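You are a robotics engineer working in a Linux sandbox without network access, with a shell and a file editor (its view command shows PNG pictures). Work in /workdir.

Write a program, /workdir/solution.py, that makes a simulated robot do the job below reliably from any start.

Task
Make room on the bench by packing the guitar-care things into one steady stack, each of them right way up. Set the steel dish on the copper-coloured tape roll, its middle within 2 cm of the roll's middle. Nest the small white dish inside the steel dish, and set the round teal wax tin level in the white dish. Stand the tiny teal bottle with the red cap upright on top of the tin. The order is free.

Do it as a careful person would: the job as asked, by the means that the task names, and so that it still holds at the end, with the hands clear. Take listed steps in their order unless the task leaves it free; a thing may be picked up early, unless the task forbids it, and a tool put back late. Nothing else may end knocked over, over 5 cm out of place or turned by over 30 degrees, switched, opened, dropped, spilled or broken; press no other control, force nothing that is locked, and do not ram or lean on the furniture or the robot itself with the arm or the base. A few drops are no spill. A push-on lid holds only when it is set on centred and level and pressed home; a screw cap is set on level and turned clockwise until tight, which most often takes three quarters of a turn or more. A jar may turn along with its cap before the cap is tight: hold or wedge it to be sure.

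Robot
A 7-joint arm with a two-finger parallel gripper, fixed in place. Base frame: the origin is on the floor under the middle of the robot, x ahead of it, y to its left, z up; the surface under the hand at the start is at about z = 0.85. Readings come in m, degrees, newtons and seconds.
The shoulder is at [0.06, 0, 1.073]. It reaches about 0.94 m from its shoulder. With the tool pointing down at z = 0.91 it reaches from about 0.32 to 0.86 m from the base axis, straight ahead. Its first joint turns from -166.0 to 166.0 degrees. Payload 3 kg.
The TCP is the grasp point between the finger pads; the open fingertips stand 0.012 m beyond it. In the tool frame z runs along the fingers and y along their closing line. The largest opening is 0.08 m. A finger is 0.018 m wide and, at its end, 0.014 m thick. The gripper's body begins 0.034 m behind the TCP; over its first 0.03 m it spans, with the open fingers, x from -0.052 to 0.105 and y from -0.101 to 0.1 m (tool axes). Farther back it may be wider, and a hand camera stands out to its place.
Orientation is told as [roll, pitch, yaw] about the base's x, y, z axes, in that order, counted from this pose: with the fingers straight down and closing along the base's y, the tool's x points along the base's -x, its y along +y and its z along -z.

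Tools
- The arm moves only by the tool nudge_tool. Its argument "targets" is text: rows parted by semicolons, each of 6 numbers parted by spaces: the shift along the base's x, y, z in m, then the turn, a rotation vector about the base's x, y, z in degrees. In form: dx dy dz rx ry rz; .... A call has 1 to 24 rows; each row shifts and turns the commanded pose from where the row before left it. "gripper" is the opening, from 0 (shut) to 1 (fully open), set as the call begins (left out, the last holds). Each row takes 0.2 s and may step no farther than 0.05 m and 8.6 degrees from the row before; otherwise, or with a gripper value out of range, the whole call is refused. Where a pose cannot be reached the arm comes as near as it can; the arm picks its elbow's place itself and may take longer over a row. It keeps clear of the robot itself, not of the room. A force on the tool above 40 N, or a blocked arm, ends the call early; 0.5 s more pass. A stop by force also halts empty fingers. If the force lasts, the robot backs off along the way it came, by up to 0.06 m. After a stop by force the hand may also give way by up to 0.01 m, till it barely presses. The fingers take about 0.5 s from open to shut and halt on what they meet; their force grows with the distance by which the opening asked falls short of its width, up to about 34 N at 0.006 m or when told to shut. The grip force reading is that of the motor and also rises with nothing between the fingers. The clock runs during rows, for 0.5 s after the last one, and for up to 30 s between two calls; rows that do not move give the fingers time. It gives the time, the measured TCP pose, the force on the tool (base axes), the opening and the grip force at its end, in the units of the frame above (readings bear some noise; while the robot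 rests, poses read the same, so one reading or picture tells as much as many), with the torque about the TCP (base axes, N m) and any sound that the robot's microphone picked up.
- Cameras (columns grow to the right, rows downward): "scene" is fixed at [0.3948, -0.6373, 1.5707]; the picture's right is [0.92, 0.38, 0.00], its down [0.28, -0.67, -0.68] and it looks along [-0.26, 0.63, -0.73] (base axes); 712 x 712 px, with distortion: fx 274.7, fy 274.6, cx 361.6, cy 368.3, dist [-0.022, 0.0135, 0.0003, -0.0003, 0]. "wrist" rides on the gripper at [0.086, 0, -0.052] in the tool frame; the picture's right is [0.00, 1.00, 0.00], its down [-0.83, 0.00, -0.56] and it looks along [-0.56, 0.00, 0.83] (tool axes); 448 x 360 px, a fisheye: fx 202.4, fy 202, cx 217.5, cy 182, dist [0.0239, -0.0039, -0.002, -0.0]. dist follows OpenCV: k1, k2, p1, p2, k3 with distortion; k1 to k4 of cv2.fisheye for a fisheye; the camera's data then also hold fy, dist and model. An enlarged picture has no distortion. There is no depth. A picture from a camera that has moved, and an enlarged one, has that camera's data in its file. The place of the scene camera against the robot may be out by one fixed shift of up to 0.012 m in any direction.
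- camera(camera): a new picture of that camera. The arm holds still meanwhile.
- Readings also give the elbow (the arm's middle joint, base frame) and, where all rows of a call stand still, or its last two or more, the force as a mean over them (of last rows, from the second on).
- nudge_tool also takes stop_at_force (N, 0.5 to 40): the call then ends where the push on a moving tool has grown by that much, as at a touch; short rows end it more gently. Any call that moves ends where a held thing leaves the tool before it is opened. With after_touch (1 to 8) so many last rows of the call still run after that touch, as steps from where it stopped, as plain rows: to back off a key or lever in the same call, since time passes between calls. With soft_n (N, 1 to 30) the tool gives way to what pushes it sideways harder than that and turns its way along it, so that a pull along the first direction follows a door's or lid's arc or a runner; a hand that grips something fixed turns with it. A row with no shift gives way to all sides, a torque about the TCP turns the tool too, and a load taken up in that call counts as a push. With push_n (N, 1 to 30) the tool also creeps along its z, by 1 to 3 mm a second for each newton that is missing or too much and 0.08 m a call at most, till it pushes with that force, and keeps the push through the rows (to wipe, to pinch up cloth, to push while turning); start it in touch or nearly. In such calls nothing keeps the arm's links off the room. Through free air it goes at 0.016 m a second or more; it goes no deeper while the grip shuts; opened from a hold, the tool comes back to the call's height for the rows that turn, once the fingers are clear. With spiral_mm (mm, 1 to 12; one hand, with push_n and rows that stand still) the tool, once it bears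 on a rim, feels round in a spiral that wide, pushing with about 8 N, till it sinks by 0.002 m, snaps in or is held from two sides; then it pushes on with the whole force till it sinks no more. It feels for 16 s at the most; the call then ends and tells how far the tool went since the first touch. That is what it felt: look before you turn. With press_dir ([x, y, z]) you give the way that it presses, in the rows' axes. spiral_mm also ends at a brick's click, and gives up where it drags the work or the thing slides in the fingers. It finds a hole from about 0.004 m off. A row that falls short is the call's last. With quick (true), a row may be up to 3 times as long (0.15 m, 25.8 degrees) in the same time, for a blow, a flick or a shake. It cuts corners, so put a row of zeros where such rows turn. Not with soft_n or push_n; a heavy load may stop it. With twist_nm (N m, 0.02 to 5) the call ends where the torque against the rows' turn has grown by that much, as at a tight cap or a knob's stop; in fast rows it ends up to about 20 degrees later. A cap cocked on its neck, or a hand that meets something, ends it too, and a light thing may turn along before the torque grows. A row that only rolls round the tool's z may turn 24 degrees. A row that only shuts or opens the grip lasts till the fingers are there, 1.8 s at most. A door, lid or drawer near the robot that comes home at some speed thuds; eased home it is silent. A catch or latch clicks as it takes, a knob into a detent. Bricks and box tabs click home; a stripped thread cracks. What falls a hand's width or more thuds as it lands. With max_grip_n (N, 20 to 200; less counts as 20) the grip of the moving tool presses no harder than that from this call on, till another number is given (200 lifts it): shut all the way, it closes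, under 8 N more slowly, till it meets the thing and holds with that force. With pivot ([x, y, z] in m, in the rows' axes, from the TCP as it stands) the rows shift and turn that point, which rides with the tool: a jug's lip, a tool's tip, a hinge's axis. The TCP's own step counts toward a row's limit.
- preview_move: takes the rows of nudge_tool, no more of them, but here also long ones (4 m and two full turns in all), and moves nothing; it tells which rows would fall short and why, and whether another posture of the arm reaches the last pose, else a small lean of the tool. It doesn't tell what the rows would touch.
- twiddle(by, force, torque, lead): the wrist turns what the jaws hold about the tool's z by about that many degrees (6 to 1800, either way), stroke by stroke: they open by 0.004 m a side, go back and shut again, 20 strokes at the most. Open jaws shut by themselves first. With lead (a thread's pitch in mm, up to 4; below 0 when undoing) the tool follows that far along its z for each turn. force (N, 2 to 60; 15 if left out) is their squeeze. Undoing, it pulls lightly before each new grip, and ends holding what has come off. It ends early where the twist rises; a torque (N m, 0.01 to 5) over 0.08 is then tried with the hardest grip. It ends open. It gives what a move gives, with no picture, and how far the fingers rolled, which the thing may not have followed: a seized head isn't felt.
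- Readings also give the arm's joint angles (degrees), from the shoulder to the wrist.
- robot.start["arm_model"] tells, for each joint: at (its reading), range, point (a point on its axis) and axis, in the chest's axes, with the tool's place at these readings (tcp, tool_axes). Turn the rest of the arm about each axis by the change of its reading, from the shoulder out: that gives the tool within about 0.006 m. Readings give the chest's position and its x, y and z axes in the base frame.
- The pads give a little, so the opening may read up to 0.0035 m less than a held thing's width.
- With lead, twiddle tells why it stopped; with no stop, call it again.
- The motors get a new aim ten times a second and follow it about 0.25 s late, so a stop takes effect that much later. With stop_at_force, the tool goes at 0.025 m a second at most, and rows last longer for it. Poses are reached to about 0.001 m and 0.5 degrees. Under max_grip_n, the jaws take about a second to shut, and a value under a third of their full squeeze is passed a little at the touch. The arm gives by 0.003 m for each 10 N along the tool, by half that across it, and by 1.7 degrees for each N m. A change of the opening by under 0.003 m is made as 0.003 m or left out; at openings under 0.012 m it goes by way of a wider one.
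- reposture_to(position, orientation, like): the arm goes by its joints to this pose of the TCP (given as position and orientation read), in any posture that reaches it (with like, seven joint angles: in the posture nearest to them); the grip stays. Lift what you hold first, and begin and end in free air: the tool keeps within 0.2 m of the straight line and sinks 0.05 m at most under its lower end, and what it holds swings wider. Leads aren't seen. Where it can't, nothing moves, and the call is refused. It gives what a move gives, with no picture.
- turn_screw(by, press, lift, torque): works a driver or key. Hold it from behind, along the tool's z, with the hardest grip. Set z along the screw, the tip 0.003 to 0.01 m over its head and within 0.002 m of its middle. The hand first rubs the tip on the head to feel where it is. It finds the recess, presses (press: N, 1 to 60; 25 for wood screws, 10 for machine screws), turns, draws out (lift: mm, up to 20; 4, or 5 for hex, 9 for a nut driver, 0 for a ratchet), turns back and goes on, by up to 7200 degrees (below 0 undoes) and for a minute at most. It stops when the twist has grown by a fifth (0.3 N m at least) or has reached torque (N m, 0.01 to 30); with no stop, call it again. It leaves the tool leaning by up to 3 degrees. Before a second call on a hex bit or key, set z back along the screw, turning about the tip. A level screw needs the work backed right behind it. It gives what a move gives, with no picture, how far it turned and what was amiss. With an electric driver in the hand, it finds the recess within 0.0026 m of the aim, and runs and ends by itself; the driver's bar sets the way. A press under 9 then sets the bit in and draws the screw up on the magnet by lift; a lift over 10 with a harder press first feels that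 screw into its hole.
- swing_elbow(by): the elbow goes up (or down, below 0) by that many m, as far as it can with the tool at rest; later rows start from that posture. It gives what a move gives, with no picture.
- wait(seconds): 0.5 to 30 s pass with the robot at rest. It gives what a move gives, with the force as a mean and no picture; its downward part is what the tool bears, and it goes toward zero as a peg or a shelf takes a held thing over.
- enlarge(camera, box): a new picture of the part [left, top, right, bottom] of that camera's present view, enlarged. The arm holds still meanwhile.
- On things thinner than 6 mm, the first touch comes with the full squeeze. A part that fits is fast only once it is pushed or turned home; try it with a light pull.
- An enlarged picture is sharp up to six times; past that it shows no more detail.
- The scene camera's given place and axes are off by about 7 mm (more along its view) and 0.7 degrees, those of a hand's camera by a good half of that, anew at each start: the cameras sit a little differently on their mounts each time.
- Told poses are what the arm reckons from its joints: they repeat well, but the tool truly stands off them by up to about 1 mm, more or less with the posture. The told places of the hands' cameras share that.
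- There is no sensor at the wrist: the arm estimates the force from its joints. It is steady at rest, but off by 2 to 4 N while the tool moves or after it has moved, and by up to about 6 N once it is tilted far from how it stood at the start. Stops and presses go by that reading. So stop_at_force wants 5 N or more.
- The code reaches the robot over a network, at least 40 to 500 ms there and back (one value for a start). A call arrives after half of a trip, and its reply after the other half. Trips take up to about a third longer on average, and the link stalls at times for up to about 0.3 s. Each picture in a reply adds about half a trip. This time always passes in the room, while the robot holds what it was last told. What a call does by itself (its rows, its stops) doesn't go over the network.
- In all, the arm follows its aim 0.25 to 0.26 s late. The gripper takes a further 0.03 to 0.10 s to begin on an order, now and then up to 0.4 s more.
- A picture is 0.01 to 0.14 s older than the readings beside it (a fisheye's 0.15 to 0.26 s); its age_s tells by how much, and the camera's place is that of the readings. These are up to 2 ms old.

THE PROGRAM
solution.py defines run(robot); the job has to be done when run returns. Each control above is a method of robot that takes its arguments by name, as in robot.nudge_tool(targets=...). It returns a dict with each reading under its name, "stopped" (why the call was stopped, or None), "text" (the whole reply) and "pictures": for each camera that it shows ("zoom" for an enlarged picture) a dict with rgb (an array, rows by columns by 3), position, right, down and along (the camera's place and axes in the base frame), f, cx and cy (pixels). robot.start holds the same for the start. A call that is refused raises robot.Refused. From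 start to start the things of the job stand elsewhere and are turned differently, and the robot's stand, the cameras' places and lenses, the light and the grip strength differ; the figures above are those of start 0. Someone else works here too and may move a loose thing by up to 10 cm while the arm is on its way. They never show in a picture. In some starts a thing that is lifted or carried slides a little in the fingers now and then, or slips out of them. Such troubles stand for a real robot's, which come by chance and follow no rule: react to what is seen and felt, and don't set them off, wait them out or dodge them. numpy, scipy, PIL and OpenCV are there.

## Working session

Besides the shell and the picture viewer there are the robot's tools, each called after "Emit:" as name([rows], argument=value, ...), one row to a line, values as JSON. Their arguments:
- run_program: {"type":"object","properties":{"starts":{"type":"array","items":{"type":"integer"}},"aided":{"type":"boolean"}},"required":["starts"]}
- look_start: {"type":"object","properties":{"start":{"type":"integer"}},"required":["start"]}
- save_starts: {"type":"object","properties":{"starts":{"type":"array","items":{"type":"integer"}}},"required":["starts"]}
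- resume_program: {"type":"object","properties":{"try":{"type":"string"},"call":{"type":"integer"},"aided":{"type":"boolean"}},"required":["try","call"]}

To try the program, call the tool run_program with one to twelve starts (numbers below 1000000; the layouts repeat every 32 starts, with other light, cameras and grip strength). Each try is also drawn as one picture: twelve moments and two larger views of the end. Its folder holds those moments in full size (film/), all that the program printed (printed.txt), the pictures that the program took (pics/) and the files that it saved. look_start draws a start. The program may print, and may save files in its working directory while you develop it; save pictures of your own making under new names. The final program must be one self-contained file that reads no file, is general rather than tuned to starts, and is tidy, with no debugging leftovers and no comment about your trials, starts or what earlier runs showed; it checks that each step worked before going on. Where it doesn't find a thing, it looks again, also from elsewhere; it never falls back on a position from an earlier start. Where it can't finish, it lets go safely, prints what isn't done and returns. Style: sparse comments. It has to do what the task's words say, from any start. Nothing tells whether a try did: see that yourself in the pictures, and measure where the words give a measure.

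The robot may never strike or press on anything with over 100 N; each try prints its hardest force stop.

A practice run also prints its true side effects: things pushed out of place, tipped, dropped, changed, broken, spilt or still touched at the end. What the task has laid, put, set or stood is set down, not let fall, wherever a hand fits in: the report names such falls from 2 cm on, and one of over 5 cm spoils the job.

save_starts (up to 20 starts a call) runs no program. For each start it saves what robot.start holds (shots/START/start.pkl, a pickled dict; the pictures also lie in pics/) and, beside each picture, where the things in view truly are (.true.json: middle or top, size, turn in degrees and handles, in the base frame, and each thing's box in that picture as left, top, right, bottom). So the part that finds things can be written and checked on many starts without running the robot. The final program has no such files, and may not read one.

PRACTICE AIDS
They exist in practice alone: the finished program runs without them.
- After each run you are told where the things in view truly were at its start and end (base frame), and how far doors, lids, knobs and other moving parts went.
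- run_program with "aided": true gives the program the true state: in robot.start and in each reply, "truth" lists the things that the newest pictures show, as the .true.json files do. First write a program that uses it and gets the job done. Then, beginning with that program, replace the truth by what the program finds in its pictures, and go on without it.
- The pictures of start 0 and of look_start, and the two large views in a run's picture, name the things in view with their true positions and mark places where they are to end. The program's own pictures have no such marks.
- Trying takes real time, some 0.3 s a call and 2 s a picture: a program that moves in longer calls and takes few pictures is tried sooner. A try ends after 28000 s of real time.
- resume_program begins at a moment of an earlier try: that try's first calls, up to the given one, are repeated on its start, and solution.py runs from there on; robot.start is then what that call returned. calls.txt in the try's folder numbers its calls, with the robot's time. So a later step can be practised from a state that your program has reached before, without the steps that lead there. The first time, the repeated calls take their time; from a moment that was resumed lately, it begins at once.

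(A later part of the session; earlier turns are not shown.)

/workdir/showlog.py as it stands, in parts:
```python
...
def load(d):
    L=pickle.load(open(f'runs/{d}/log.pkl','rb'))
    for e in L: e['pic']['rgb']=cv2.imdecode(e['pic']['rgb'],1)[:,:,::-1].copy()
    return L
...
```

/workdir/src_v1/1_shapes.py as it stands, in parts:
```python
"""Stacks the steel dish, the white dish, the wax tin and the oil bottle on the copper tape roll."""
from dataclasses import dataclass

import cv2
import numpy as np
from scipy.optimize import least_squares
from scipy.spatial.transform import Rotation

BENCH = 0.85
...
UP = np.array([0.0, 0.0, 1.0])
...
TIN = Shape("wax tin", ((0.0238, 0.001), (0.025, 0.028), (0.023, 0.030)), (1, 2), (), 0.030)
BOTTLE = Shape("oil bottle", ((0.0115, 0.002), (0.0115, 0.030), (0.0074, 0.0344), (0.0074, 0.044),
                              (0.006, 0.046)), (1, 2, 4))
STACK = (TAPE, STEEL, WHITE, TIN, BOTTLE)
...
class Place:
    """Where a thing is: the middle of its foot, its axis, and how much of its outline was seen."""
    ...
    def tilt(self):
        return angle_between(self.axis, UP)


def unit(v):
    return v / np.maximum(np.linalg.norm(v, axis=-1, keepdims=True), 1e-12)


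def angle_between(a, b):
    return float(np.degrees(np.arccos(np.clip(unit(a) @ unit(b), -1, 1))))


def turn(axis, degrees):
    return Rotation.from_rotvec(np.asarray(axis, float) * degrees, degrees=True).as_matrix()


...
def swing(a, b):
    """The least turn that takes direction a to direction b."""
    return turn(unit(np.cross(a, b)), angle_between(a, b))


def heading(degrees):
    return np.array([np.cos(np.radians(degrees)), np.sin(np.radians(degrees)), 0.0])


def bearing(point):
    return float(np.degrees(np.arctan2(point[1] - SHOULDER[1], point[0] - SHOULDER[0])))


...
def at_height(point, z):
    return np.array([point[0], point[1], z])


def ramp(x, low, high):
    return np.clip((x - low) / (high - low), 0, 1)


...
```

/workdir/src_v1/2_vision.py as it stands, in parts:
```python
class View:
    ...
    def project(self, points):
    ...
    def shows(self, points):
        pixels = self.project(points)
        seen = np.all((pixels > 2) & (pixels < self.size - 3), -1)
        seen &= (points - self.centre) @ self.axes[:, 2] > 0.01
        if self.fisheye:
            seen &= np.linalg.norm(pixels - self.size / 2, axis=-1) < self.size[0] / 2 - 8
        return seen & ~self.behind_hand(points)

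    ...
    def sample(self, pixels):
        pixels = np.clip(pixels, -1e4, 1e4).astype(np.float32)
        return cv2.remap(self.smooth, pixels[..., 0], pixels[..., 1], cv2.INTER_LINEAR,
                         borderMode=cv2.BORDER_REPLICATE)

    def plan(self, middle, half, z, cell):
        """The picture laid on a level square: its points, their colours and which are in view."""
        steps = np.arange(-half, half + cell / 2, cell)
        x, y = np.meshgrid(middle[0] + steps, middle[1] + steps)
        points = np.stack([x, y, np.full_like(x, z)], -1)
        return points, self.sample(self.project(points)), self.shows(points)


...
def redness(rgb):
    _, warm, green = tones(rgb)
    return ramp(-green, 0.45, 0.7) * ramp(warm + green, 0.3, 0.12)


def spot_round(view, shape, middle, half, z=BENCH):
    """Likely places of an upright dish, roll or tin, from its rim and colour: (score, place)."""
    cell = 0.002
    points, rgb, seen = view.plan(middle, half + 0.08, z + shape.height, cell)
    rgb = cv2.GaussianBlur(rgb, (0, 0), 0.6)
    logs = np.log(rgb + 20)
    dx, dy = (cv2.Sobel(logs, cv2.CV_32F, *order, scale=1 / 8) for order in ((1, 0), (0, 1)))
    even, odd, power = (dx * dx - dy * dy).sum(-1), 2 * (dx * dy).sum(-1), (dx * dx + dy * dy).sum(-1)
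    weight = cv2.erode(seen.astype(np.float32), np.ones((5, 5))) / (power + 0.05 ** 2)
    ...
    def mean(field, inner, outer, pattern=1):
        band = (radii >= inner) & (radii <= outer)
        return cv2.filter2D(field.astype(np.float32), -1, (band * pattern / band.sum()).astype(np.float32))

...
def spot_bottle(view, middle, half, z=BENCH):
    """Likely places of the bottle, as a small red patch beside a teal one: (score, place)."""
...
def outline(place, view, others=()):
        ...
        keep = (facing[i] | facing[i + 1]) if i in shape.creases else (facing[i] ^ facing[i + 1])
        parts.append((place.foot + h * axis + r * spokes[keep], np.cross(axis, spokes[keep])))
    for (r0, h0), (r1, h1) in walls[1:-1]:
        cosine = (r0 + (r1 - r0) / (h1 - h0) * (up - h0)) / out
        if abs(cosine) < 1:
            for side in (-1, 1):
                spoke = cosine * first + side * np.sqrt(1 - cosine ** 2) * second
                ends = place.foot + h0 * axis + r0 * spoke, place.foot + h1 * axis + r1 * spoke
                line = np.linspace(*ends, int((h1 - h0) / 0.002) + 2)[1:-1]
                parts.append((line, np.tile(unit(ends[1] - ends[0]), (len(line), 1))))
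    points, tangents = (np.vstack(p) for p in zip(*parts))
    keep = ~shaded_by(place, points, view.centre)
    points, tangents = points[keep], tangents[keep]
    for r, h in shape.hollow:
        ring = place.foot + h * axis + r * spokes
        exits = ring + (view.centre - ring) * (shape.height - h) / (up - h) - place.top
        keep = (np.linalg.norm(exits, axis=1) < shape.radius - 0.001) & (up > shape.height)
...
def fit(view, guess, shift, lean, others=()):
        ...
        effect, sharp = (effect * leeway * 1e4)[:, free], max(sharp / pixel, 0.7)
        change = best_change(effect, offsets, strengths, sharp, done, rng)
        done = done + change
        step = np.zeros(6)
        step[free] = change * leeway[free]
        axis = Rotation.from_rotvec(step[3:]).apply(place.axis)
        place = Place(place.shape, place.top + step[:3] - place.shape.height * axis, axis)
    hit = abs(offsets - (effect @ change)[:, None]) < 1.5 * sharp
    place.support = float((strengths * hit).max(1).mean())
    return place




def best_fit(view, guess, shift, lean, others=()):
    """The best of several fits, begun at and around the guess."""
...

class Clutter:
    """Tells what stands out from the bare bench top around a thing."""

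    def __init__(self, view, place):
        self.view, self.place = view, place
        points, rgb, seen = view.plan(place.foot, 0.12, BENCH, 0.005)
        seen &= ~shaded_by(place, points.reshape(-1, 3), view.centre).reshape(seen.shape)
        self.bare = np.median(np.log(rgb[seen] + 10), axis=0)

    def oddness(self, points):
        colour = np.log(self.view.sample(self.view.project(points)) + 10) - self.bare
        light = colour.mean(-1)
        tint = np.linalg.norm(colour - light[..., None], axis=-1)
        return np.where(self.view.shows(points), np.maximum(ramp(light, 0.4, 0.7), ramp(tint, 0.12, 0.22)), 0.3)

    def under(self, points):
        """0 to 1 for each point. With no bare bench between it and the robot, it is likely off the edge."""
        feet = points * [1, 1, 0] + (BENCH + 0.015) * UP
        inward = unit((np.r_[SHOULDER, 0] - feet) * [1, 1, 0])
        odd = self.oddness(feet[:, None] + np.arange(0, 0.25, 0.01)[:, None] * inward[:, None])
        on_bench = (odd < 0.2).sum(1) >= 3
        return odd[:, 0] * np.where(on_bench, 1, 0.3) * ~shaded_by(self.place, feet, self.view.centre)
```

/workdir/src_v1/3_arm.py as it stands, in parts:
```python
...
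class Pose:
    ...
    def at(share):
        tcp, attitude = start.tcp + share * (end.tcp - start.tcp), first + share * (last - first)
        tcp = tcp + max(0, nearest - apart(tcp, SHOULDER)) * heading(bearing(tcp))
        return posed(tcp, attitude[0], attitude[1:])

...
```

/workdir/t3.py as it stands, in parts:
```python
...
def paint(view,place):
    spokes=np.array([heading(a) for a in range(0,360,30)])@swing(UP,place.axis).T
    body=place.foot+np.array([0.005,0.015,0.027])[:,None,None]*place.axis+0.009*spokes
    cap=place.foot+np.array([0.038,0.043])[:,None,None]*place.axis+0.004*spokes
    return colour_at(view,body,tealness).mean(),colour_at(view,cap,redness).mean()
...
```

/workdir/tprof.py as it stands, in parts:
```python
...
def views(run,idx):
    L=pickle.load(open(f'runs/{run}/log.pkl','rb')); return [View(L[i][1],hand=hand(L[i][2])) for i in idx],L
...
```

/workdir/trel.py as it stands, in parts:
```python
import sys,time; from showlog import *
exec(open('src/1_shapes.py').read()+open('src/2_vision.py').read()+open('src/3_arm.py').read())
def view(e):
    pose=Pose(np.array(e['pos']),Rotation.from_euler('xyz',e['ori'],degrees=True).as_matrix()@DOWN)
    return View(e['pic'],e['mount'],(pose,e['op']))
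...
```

View /workdir/v/m.png

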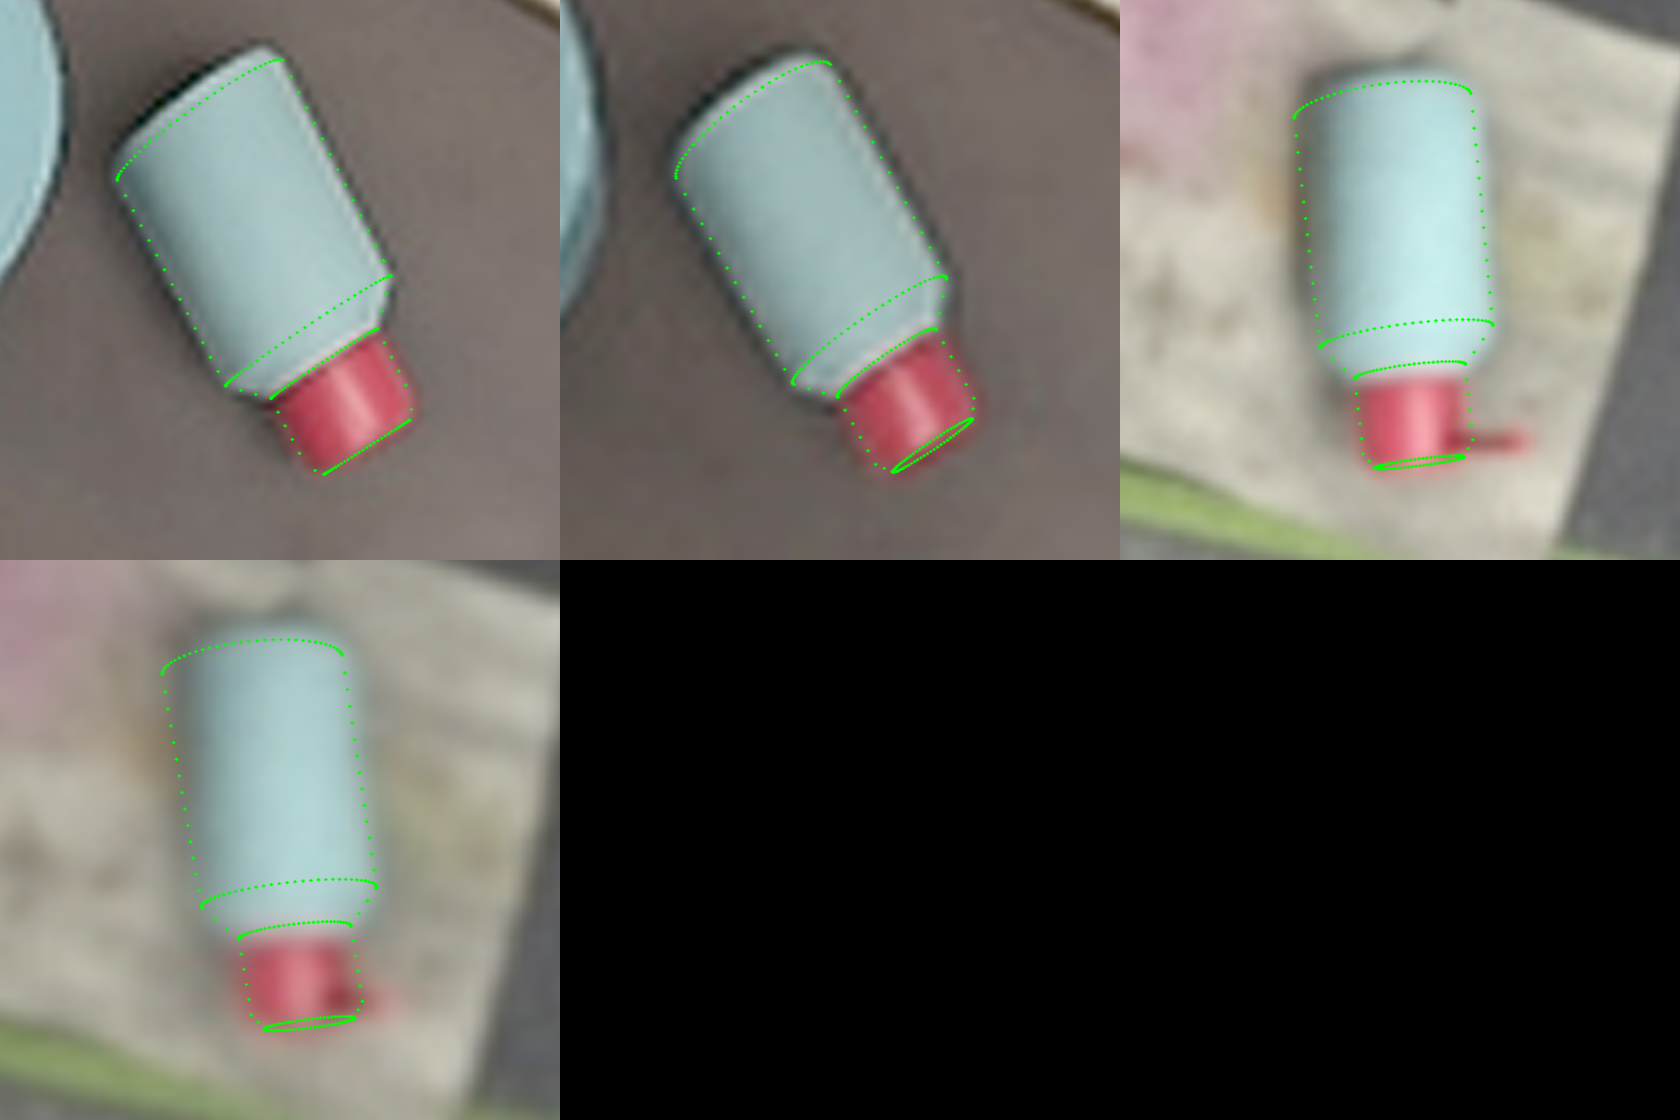

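```bash
cd /workdir; python3 - <<'E'
s=open('src/1_shapes.py').read()
s=s.replace('''((0.0115, 0.002), (0.0115, 0.030), (0.0074, 0.0344), (0.0074, 0.044),
                              (0.006, 0.046)), (1, 2, 4))''','''((0.0100, 0), (0.0116, 0.002), (0.0116, 0.030), (0.0074, 0.035), (0.0074, 0.0442),
                              (0.006, 0.0462)), (3, 5))''')
open('src/1_shapes.py','w').write(s)
s=open('src/2_vision.py').read()
s=s.replace("int((h1 - h0) / 0.002) + 2","int((h1 - h0) / min(0.002, shape.radius / 12)) + 2")
open('src/2_vision.py','w').write(s)
E
export OMP_NUM_THREADS=1 OPENBLAS_NUM_THREADS=1; nproc; python3 t3.py 013_start0 013_start9 013_start29 | cut -c1-130
cat > t5.py <<'E'
from trel import *
import glob
for d in sorted(glob.glob('runs/01[01]_*')):
    L=load(d[5:]); out=[]
    for e in L:
        for f in e.get('fits',[]):
            if f[0]=='oil bottle' and f[5]>0.6 and 'small oil bottle' in e['truth']:
                t=e['truth']['small oil bottle']
                o=[Place([s for s in STACK if s.name==n][0],a,b) for n,a,b in f[8]]
                p=best_fit(view(e),Place(BOTTLE,f[1],f[2]),f[6],f[7],o)
                old=Place(BOTTLE,f[3],f[4])
                print(d[5:],e['n'],'old %.2f'%f[5],np.round((old.middle-t['centre'])*1000,1),'new %.2f'%p.support,np.round((p.middle-t['centre'])*1000,1),round(p.tilt,1),t['tilt'])
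E
python3 t5.py
```

```text
1
{'name': 'small oil bottle', 'centre': [0.405, 0.535, 0.867], 'size': [0.023, 0.023, 0.046], 'yaw': -28.0, 'tilt': 90, 'foot_top_z
[(0.4828592538833618, np.float32(0.65220875), array([0.39699019, 0.52191586, 0.861     ]))]
0.89 [-0.61 -0.79  0.  ] -> 0.8 [0.83, 0.71] [1. 1.] [-0.42 -0.89 -0.18] [ 0.5  2.2 -0.9] 0.93
0.85 [-0.33 -0.85 -0.42] -> 0.8 [0.82, 0.67] [0.99 1.  ] [-0.41 -0.88 -0.25] [0.2 2.2 2.2] 0.83
0.82 [-0.33 -0.8   0.5 ] -> 0.8 [0.82, 0.71] [1. 1.] [-0.43 -0.89 -0.12] [ 0.5  2.1 -2.5] 0.93
0.82 [-0.61 -0.67 -0.42] -> 0.79 [0.82, 0.69] [0.99 1.  ] [-0.41 -0.88 -0.26] [0.2 2.2 2.5] 0.81
0.81 [-0.32 -0.95  0.  ] -> 0.79 [0.82, 0.66] [0.99 1.  ] [-0.41 -0.88 -0.24] [0.3 2.2 1.6] 0.88
0.7 [-0.61 -0.61  0.5 ] -> 0.82 [0.81, 0.72] [1. 1.] [-0.44 -0.89 -0.09] [ 0.6  2.1 -3.7] 0.97
0.51 [-0.84 -0.55 -0.  ] -> 0.72 [0.79, 0.66] [0.96 0.89] [-0.64 -0.76 -0.07] [ 1.1  1.8 -4.4] 0.96
0.49 [-0.32 -0.38  0.87] -> 0.58 [0.56, 0.54] [0.1 1. ] [-0.36  0.06  0.93] [  0.3 -13.6 -40. ] 1.22
0.49 [ 0.   -0.91 -0.42] -> 0.83 [0.78, 0.65] [0.95 0.92] [-0.38 -0.85 -0.37] [-0.7  1.8 11.2] 0.84
0.47 [ 0.   -0.87  0.5 ] -> 0.6 [0.4, 0.64] [0.86 0.92] [-0.41 -0.62  0.67] [  1.1  -1.5 -26.4] 0.99
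{'name': 'small oil bottle', 'centre': [0.108, 0.819, 0.878], 'size': [0.023, 0.023, 0.046], 'yaw': 0.0, 'tilt': 0, 'foot_top_z': 
[(0.5868276953697205, np.float32(0.7601655), array([0.11002615, 0.82000773, 0.903     ])), (0.05427813157439232, np.float32(0.0663
0.43 [0. 0. 1.] -> 0.87 [0.85, 0.87] [0.47 1.  ] [ 0. -0.  1.] [1.4 0.8 2.1] 0.94
0.35 [-0.17  0.47  0.87] -> 0.87 [0.85, 0.86] [0.46 1.  ] [-0. -0.  1.] [1.5 0.9 1.8] 0.96
0.32 [0.17 0.47 0.87] -> 0.87 [0.85, 0.86] [0.47 1.  ] [ 0. -0.  1.] [1.4 0.8 2.1] 0.97
0.31 [-0.43  0.25  0.87] -> 0.7 [0.7, 0.46] [0.16 0.83] [-0.24  0.37  0.9 ] [  7.5 -11.6  28.5] 0.92
0.22 [-0.49 -0.09  0.87] -> 0.88 [0.85, 0.85] [0.35 1.  ] [ 0.04 -0.05  1.  ] [ 1.   2.3 -2.7] 0.82
0.21 [0.16 0.99 0.  ] -> 0.59 [0.64, 0.55] [0.19 1.  ] [0.25 0.95 0.18] [ -3.6 -15.1  16. ] 0.58
0.21 [-0.74  0.68  0.  ] -> 0.68 [0.63, 0.69] [0.24 1.  ] [-0.41  0.82  0.4 ] [  7.4 -10.9   9.8] 0.67
0.2 [-0.16  0.99 -0.  ] -> 0.64 [0.5, 0.4] [0.2  0.84] [-0.29  0.87  0.39] [  8.8 -13.1  22.9] 0.76
0.2 [-0.48  0.88  0.  ] -> 0.64 [0.54, 0.49] [0.07 0.89] [-0.28  0.95 -0.16] [  8.8 -19.1  39.1] 0.67
0.19 [-0.61  0.61  0.5 ] -> 0.69 [0.64, 0.69] [0.24 1.  ] [-0.41  0.82  0.4 ] [  7.4 -11.1  11. ] 0.68
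{'name': 'small oil bottle', 'centre': [0.419, 0.126, 0.862], 'size': [0.023, 0.023, 0.046], 'yaw': 149.0, 'tilt': 90, 'foot_top_z
[(0.534765899181366, np.float32(0.780649), array([0.41023408, 0.11236784, 0.865     ]))]
0.94 [-0.61 -0.79  0.  ] -> 0.97 [0.95] [1. 1.] [-0.52 -0.86  0.02] [ 1.9  0.5 -0.4] 0.45
0.94 [-0.33 -0.85 -0.42] -> 0.97 [0.98] [1.   0.99] [-0.46 -0.87 -0.16] [1.9 1.3 1.1] 0.39
0.87 [-0.61 -0.61  0.5 ] -> 0.97 [0.95] [1. 1.] [-0.52 -0.86  0.02] [ 1.9  0.5 -0.3] 0.49
0.74 [-0.32 -0.95  0.  ] -> 0.97 [0.95] [1. 1.] [-0.51 -0.86  0.02] [ 1.9  0.5 -0.3] 0.45
0.73 [-0.61 -0.67 -0.42] -> 0.98 [0.95] [1. 1.] [-0.51 -0.86  0.02] [ 1.9  0.5 -0.4] 0.4
0.65 [-0.33 -0.8   0.5 ] -> 0.97 [0.95] [1. 1.] [-0.52 -0.86  0.02] [ 1.9  0.5 -0.2] 0.44
0.55 [-0.84 -0.55 -0.  ] -> 0.97 [0.96] [1. 1.] [-0.52 -0.86  0.02] [ 1.9  0.5 -0.4] 0.44
0.54 [-0.32 -0.38  0.87] -> 0.62 [0.66] [0.92 0.88] [-0.54 -0.56  0.63] [ 0.1 -1.7  1. ] 0.53
0.5 [-0.8  -0.33  0.5 ] -> 0.75 [0.76] [1.   0.99] [-0.56 -0.78  0.29] [ 2.3  0.6 -1.2] 0.52
0.5 [ 0.   -0.91 -0.42] -> 0.98 [0.96] [1. 1.] [-0.51 -0.86 -0.01] [ 2.1  0.6 -0.9] 0.45
010_start20 128 old 0.84 [-0.9 -0.5  4.5] new 0.83 [-0.2 -1.1  2.3] 0.6 0
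010_start20 132 old 0.94 [ 0.1 -0.9  2. ] new 0.96 [ 0.1 -0.7  1.1] 0.1 0
010_start20 134 old 0.92 [ 0.1 -0.5  1.7] new 0.93 [-0.1 -0.4  1.3] 0.2 0
010_start20 142 old 0.79 [-1.2  0.4  0.2] new 0.79 [-1.2  0.3  0. ] 0.7 0
010_start20 145 old 0.81 [-0.7 -0.4 -0.2] new 0.80 [-0.9 -0.  -0.2] 1.0 1
010_start20 149 old 0.81 [-1.1 -0.4  0.5] new 0.83 [-1.1 -0.5  0. ] 0.5 1
010_start25 100 old 0.83 [0.1 0.2 3.1] new 0.82 [0.7 1.1 0.7] 0.6 0
010_start25 104 old 0.95 [1.2 0.3 1.7] new 0.97 [1.1 0.1 0.6] 0.1 0
010_start25 106 old 0.92 [1.1 0.1 0.9] new 0.92 [ 0.9 -0.1  0.4] 0.2 0
010_start25 115 old 0.80 [0.8 0.6 0.5] new 0.79 [0.8 0.6 0.3] 1.0 1
010_start25 118 old 0.83 [ 0.9  0.9 -0.1] new 0.85 [ 0.9  0.8 -0.2] 0.4 0
010_start25 122 old 0.81 [0.5 0.5 1.1] new 0.83 [0.7 0.7 0.4] 0.4 0
011_start1 114 old 0.84 [-0.4 -0.7  2. ] new 0.82 [ 0.1 -0.6  0.9] 0.5 0
011_start1 118 old 0.95 [ 0.4 -0.2  0.6] new 0.97 [ 0.2 -0.2 -0.4] 0.3 0
011_start1 121 old 0.93 [ 0.5 -0.1  0.8] new 0.94 [ 0.3 -0.1  0.3] 0.5 0
011_start1 131 old 0.84 [ 1.  -0.2  0.3] new 0.83 [ 1.1 -0.2  0.1] 0.2 0
011_start1 134 old 0.83 [ 0.3 -0.6 -0.1] new 0.79 [ 0.5 -0.7 -0.3] 0.5 0
011_start1 138 old 0.80 [ 0.1 -0.4  0. ] new 0.82 [ 0.3 -0.5 -0.5] 0.3 0
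011_start10 104 old 0.88 [ 0.5 -0.9  1.9] new 0.86 [ 0.9 -0.3  0.1] 0.4 0
011_start10 108 old 0.95 [ 0.7 -0.6  1.2] new 0.97 [ 0.5 -0.8  0.3] 0.1 0
011_start10 112 old 0.94 [ 0.8 -0.3  0.9] new 0.94 [ 0.6 -0.4  0.3] 0.3 0
011_start10 140 old 0.95 [ 1.2 -0.1  0.8] new 0.97 [ 1.2  0.  -1.3] 0.2 0
011_start10 144 old 0.94 [0.8 0.2 0.2] new 0.94 [ 0.6  0.  -0.8] 0.1 0
011_start10 146 old 0.91 [0.7 0.1 0.8] new 0.90 [ 0.6 -0.   0.4] 0.3 0
011_start15 183 old 0.77 [-0.   0.2  3.7] new 0.76 [-0.1 -0.1  3.8] 1.0 0
011_start15 187 old 0.95 [-0.9  0.7  2. ] new 0.95 [-0.9  0.7  1. ] 0.2 0
011_start15 189 old 0.91 [-1.   0.8  1.1] new 0.92 [-1.1  0.6  0.5] 0.1 0
011_start29 96 old 0.90 [0.2 1.5 1.5] new 0.91 [ 0.7  1.6 -0.4] 0.2 0
011_start29 100 old 0.95 [0.6 1.4 0.7] new 0.96 [ 0.4  1.4 -0.3] 0.2 0
011_start29 102 old 0.93 [0.8 1.2 1.1] new 0.93 [0.6 1.2 0.7] 0.4 0
011_start29 110 old 0.82 [0.7 0.2 0.1] new 0.80 [ 0.8  0.1 -0.1] 0.8 1
011_start29 115 old 0.85 [0.6 0.5 0.1] new 0.79 [ 0.8  0.4 -0.2] 0.4 0
011_start29 119 old 0.83 [1.  0.1 0.1] new 0.86 [ 1.1  0.1 -0.4] 1.5 2
011_start31 165 old 0.87 [-1.6 -2.   1.3] new 0.84 [-1.5 -1.8  0.9] 0.4 0
011_start31 169 old 0.96 [-0.3 -0.1  1.3] new 0.96 [-0.4 -0.2  0.2] 0.2 0
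011_start31 172 old 0.91 [-0.   0.   2.2] new 0.90 [-0.2 -0.1  1.7] 0.3 0
```

```bash
cd /workdir; python3 - <<'E'
import pickle,numpy as np
s=pickle.load(open('shots/0/start.pkl','rb'))
np.set_printoptions(precision=3,suppress=True)
for k,v in s['arm_model'].items(): print(k,np.array(v))
E
python3 - <<'E'
import re
s=open('/workdir/src/1_shapes.py').read()
s=s.replace('''from dataclasses import dataclass

import cv2
import numpy as np
from scipy.optimize import least_squares
''','''import time
from dataclasses import dataclass

import cv2
import numpy as np
from scipy.ndimage import distance_transform_edt
from scipy.optimize import least_squares
from scipy.spatial import cKDTree
''')
s=s.replace('''        return angle_between(self.axis, UP)

''','''        return angle_between(self.axis, UP)

    @property
    def lowest(self):
        slope = np.hypot(*self.axis[:2])
        return min(self.foot[2] + h * self.axis[2] - r * slope for r, h in self.shape.profile)

    def gaps(self, points):
        """The distance of each point from the thing, taken as a solid cylinder."""
        up = (points - self.middle) @ self.axis
        out = np.linalg.norm(points - self.middle - up[..., None] * self.axis, axis=-1)
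        return np.hypot(np.maximum(out - self.shape.radius, 0), np.maximum(abs(up) - self.shape.height / 2, 0))

''')
s=s.replace('''    return turn(unit(np.cross(a, b)), angle_between(a, b))
''','''    return turn(unit(np.cross(a, b) + [1e-9, 0, 0]), angle_between(a, b))
''')
s=s.replace('''def bearing(point):''','''def spokes_round(axis, count):
    return np.array([heading(360 * i / count) for i in range(count)]) @ swing(UP, axis).T


def bearing(point):''')
s=s.replace('''def ramp(x, low, high):''','''def blur(picture, sigma):
    return cv2.GaussianBlur(picture, (0, 0), sigma)


def ramp(x, low, high):''')
open('/workdir/src/1_shapes.py','w').write(s)

s=open('/workdir/src/2_vision.py').read()
s=re.sub(r'cv2\.GaussianBlur\((.*?), \(0, 0\), ',r'blur(\1, ',s)
s=s[:s.index('class Clutter')]
s=s.replace('''    place.support = float((strengths * hit).max(1).mean())
    return place




''','''    place.support = float((strengths * hit).max(1).mean() * ramp(paint(view, place), 0.1, 0.3))
    return place


''')
s=s.replace('''def spot_round(''','''def paint(view, place):
    """How well, from 0 to 1, the tin or the bottle has its colours there."""
    def share(hue, radius, *heights):
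        rings = np.reshape(heights, (-1, 1, 1)) * place.axis + radius * spokes_round(place.axis, 12)
        seen = view.shows(place.foot + rings)
        return (hue(view.colours(place.foot + rings)) * seen).sum() / max(seen.sum(), 1)

    if place.shape is BOTTLE:
        return min(share(tealness, 0.01, 0.005, 0.015, 0.027), share(redness, 0.004, 0.038, 0.043))
    return share(tealness, 0.018, 0.015, 0.028) if place.shape is TIN else 1.0


def spot_round(''')
s=s.replace('''    def plan(self''','''    def colours(self, points):
        return self.sample(self.project(points))

    def plan(self''').replace("points, self.sample(self.project(points)), self.shows","points, self.colours(points), self.shows")
s=s.replace('''    def colours(''','''    def slide(self, points, z):
        """Where the rays through these points reach the height z."""
        return points + (self.centre - points) * (z - points[..., 2:]) / (self.centre[2] - points[..., 2:])

    def colours(''')
s+='''class Survey:
    """What stands around a point, from the edges on which three views agree."""

    def __init__(self, views, middle):
        self.views, self.middle = views, middle
        first = views[0]
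        ground, _, _ = first.plan(middle, 0.18, BENCH + 0.02, 0.0015)
        levels = np.arange(BENCH - 0.012, BENCH + 0.14, 0.003)

        def detail(view, z):
            logs = np.log(view.colours(first.slide(ground, z)) + 30)
            return logs - blur(logs, 2.5)

        def mismatch(a, b):
            return (blur(((a - b) ** 2).sum(-1), 2) + 1e-4) / (blur((a * a + b * b).sum(-1), 2) + 1e-4)

        model = detail(first, BENCH)
        costs = np.array([np.mean([mismatch(model, detail(view, z)) for view in views[1:]], 0) for z in levels])
        best, cost = costs.argmin(0), costs.min(0)
        rival = np.where(abs(np.arange(len(levels))[:, None, None] - best) > 3, costs, np.inf).min(0)
        points = first.slide(ground, levels[best][..., None])
        sure = (cost < 0.35) & (rival > 1.5 * cost + 0.05) & (best > 0) & (best < len(levels) - 1)
        sure &= np.all([view.shows(points) for view in views], 0)
        slope = sum((g * g).sum(-1) for g in np.gradient(model, axis=(0, 1)))
        self.points = points[sure]
        self.edges = points[sure & (slope > 0.5 * cv2.dilate(slope, np.ones((9, 9))))]

    def guesses(self, shape):
        """Places, in any attitude, that the thing may have."""
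        places = self.bottle_guesses() if shape is BOTTLE else self.rim_guesses(shape)
        return [place for place in places if place.lowest > BENCH - 0.008]

    def bottle_guesses(self):
        """The cap is where all views see red; the body lies on its most teal side."""
        first = self.views[0]
        ball = np.random.default_rng(0).normal(0, 0.004, (60, 3))
        axes = [turn(spoke, tilt) @ UP for tilt, count in ((0, 1), (30, 9), (60, 16), (90, 24), (115, 16))
                for spoke in spokes_round(UP, count)]
        for _, spotted in spot_bottle(first, self.middle, 0.18, BENCH - 0.02)[:2]:
            ray = first.slide(spotted.top - 0.005 * UP, np.arange(BENCH + 0.008, BENCH + 0.12, 0.002)[:, None])
            red = np.prod([redness(view.colours(ray[:, None] + ball)) for view in self.views], 0).mean(1)
            places = [Place(BOTTLE, ray[red.argmax()] - 0.041 * axis, axis) for axis in axes]
            yield from sorted(places, key=lambda place: -sum(paint(view, place) for view in self.views))[:5]

    def rim_guesses(self, shape):
        """Circles of the thing's size through the edges, taken as its top or its foot."""
        if len(self.edges) < 30:
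            return
        radius, tree = shape.radius, cKDTree(self.edges)
        a, b, c = np.random.default_rng(0).choice(self.edges, (3, 1000000))
        u, v = b - a, c - a
        normals = np.cross(u, v)
        area = (normals ** 2).sum(1, keepdims=True) + 1e-15
        inward = np.cross((u * u).sum(1)[:, None] * v - (v * v).sum(1)[:, None] * u, normals) / (2 * area)
        keep = (abs(np.linalg.norm(inward, axis=1) / radius - 1) < 0.08) & (area[:, 0] > radius ** 4)
        middles, normals, spokes = (a + inward)[keep], unit(normals[keep]), unit(inward[keep])
        rings = [middles + radius * (x * spokes + y * np.cross(normals, spokes)) for x, y, _ in spokes_round(UP, 24)]
        scores = np.exp(-(tree.query(rings)[0] / 0.004) ** 2).mean(0)
        for _ in range(4):
            if scores.max(initial=0) < 0.25:
                return
            middle, normal = middles[scores.argmax()], normals[scores.argmax()]
            scores[(np.linalg.norm(middles - middle, axis=1) < 0.01) & (abs(normals @ normal) > 0.93)] = 0
            for axis in (normal, -normal):
                yield Place(shape, middle - shape.height * axis, axis)
                yield Place(shape, middle, axis)


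class Relief:
    """The free room around a thing; whatever a survey saw is taken to reach down to the bench."""
    CELL = 0.003

    def __init__(self, survey, place, stack=()):
        self.corner = at_height(place.foot, BENCH) - [0.21, 0.21, 0]
        cells = self.corner + self.CELL * np.moveaxis(np.indices((141, 141, 60)), 0, -1)
        points = survey.points[(place.gaps(survey.points) > 0.008) & (survey.points[:, 2] > BENCH + 0.012)]
        points = np.vstack([points, *(cells[member.gaps(cells) == 0] for member in stack)])
        tops = np.zeros(cells.shape[:2])
        np.maximum.at(tops, self.index(points, cells.shape[:3])[:2], points[:, 2])
        depth = tops[..., None] - cells[..., 2]
        depth[0, 0, 0] = 0
        self.field = self.CELL * distance_transform_edt(depth < 0) - np.maximum(depth, 0)

    def index(self, points, size):
        return tuple(np.clip(np.round((points - self.corner) / self.CELL).astype(int), 0, np.array(size) - 1).T)

    def room(self, points):
        """The least distance of the points from anything; below 0 inside it."""
        return self.field[self.index(points, self.field.shape)].min()
'''
open('/workdir/src/2_vision.py','w').write(s)
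E
grep -n "blur(" src/2_vision.py | head
```

```text
at [ 65.76  -5.03   0.85 112.86   0.07  72.21  66.58]
range [[-164.  164.]
 [ -99.   99.]
 [-164.  164.]
 [   6.  174.]
 [-164.  164.]
 [ -33.  179.]
 [-209.  119.]]
point [[ 0.06   0.     0.   ]
 [ 0.06   0.     0.   ]
 [ 0.049 -0.025  0.315]
 [ 0.081  0.05   0.322]
 [ 0.236  0.409  0.283]
 [ 0.236  0.409  0.283]
 [ 0.272  0.489  0.176]]
axis [[ 0.     0.     1.   ]
 [-0.912  0.411  0.   ]
 [-0.036 -0.08   0.996]
 [-0.918  0.397 -0.001]
 [ 0.378  0.874 -0.306]
 [-0.918  0.398 -0.   ]
 [-0.    -0.001 -1.   ]]
slides [False False False False False False False]
tcp [0.272 0.489 0.076]
tool_axes [[-1.     0.     0.   ]
 [ 0.     1.    -0.001]
 [-0.    -0.001 -1.   ]]
15:        self.smooth = blur(self.rgb.astype(np.float32), 0.8)
111:    rgb = blur(rgb, 0.6)
147:    near, wide = (blur(red, s / cell) for s in (0.005, 0.02))
148:    beside = cv2.dilate(blur(teal, 0.003 / cell),
301:    light = blur(tones(rgb)[0], 1.5)
320:            return logs - blur(logs, 2.5)
323:            return (blur(((a - b) ** 2).sum(-1), 2) + 1e-4) / (blur((a * a + b * b).sum(-1), 2) + 1e-4)
```

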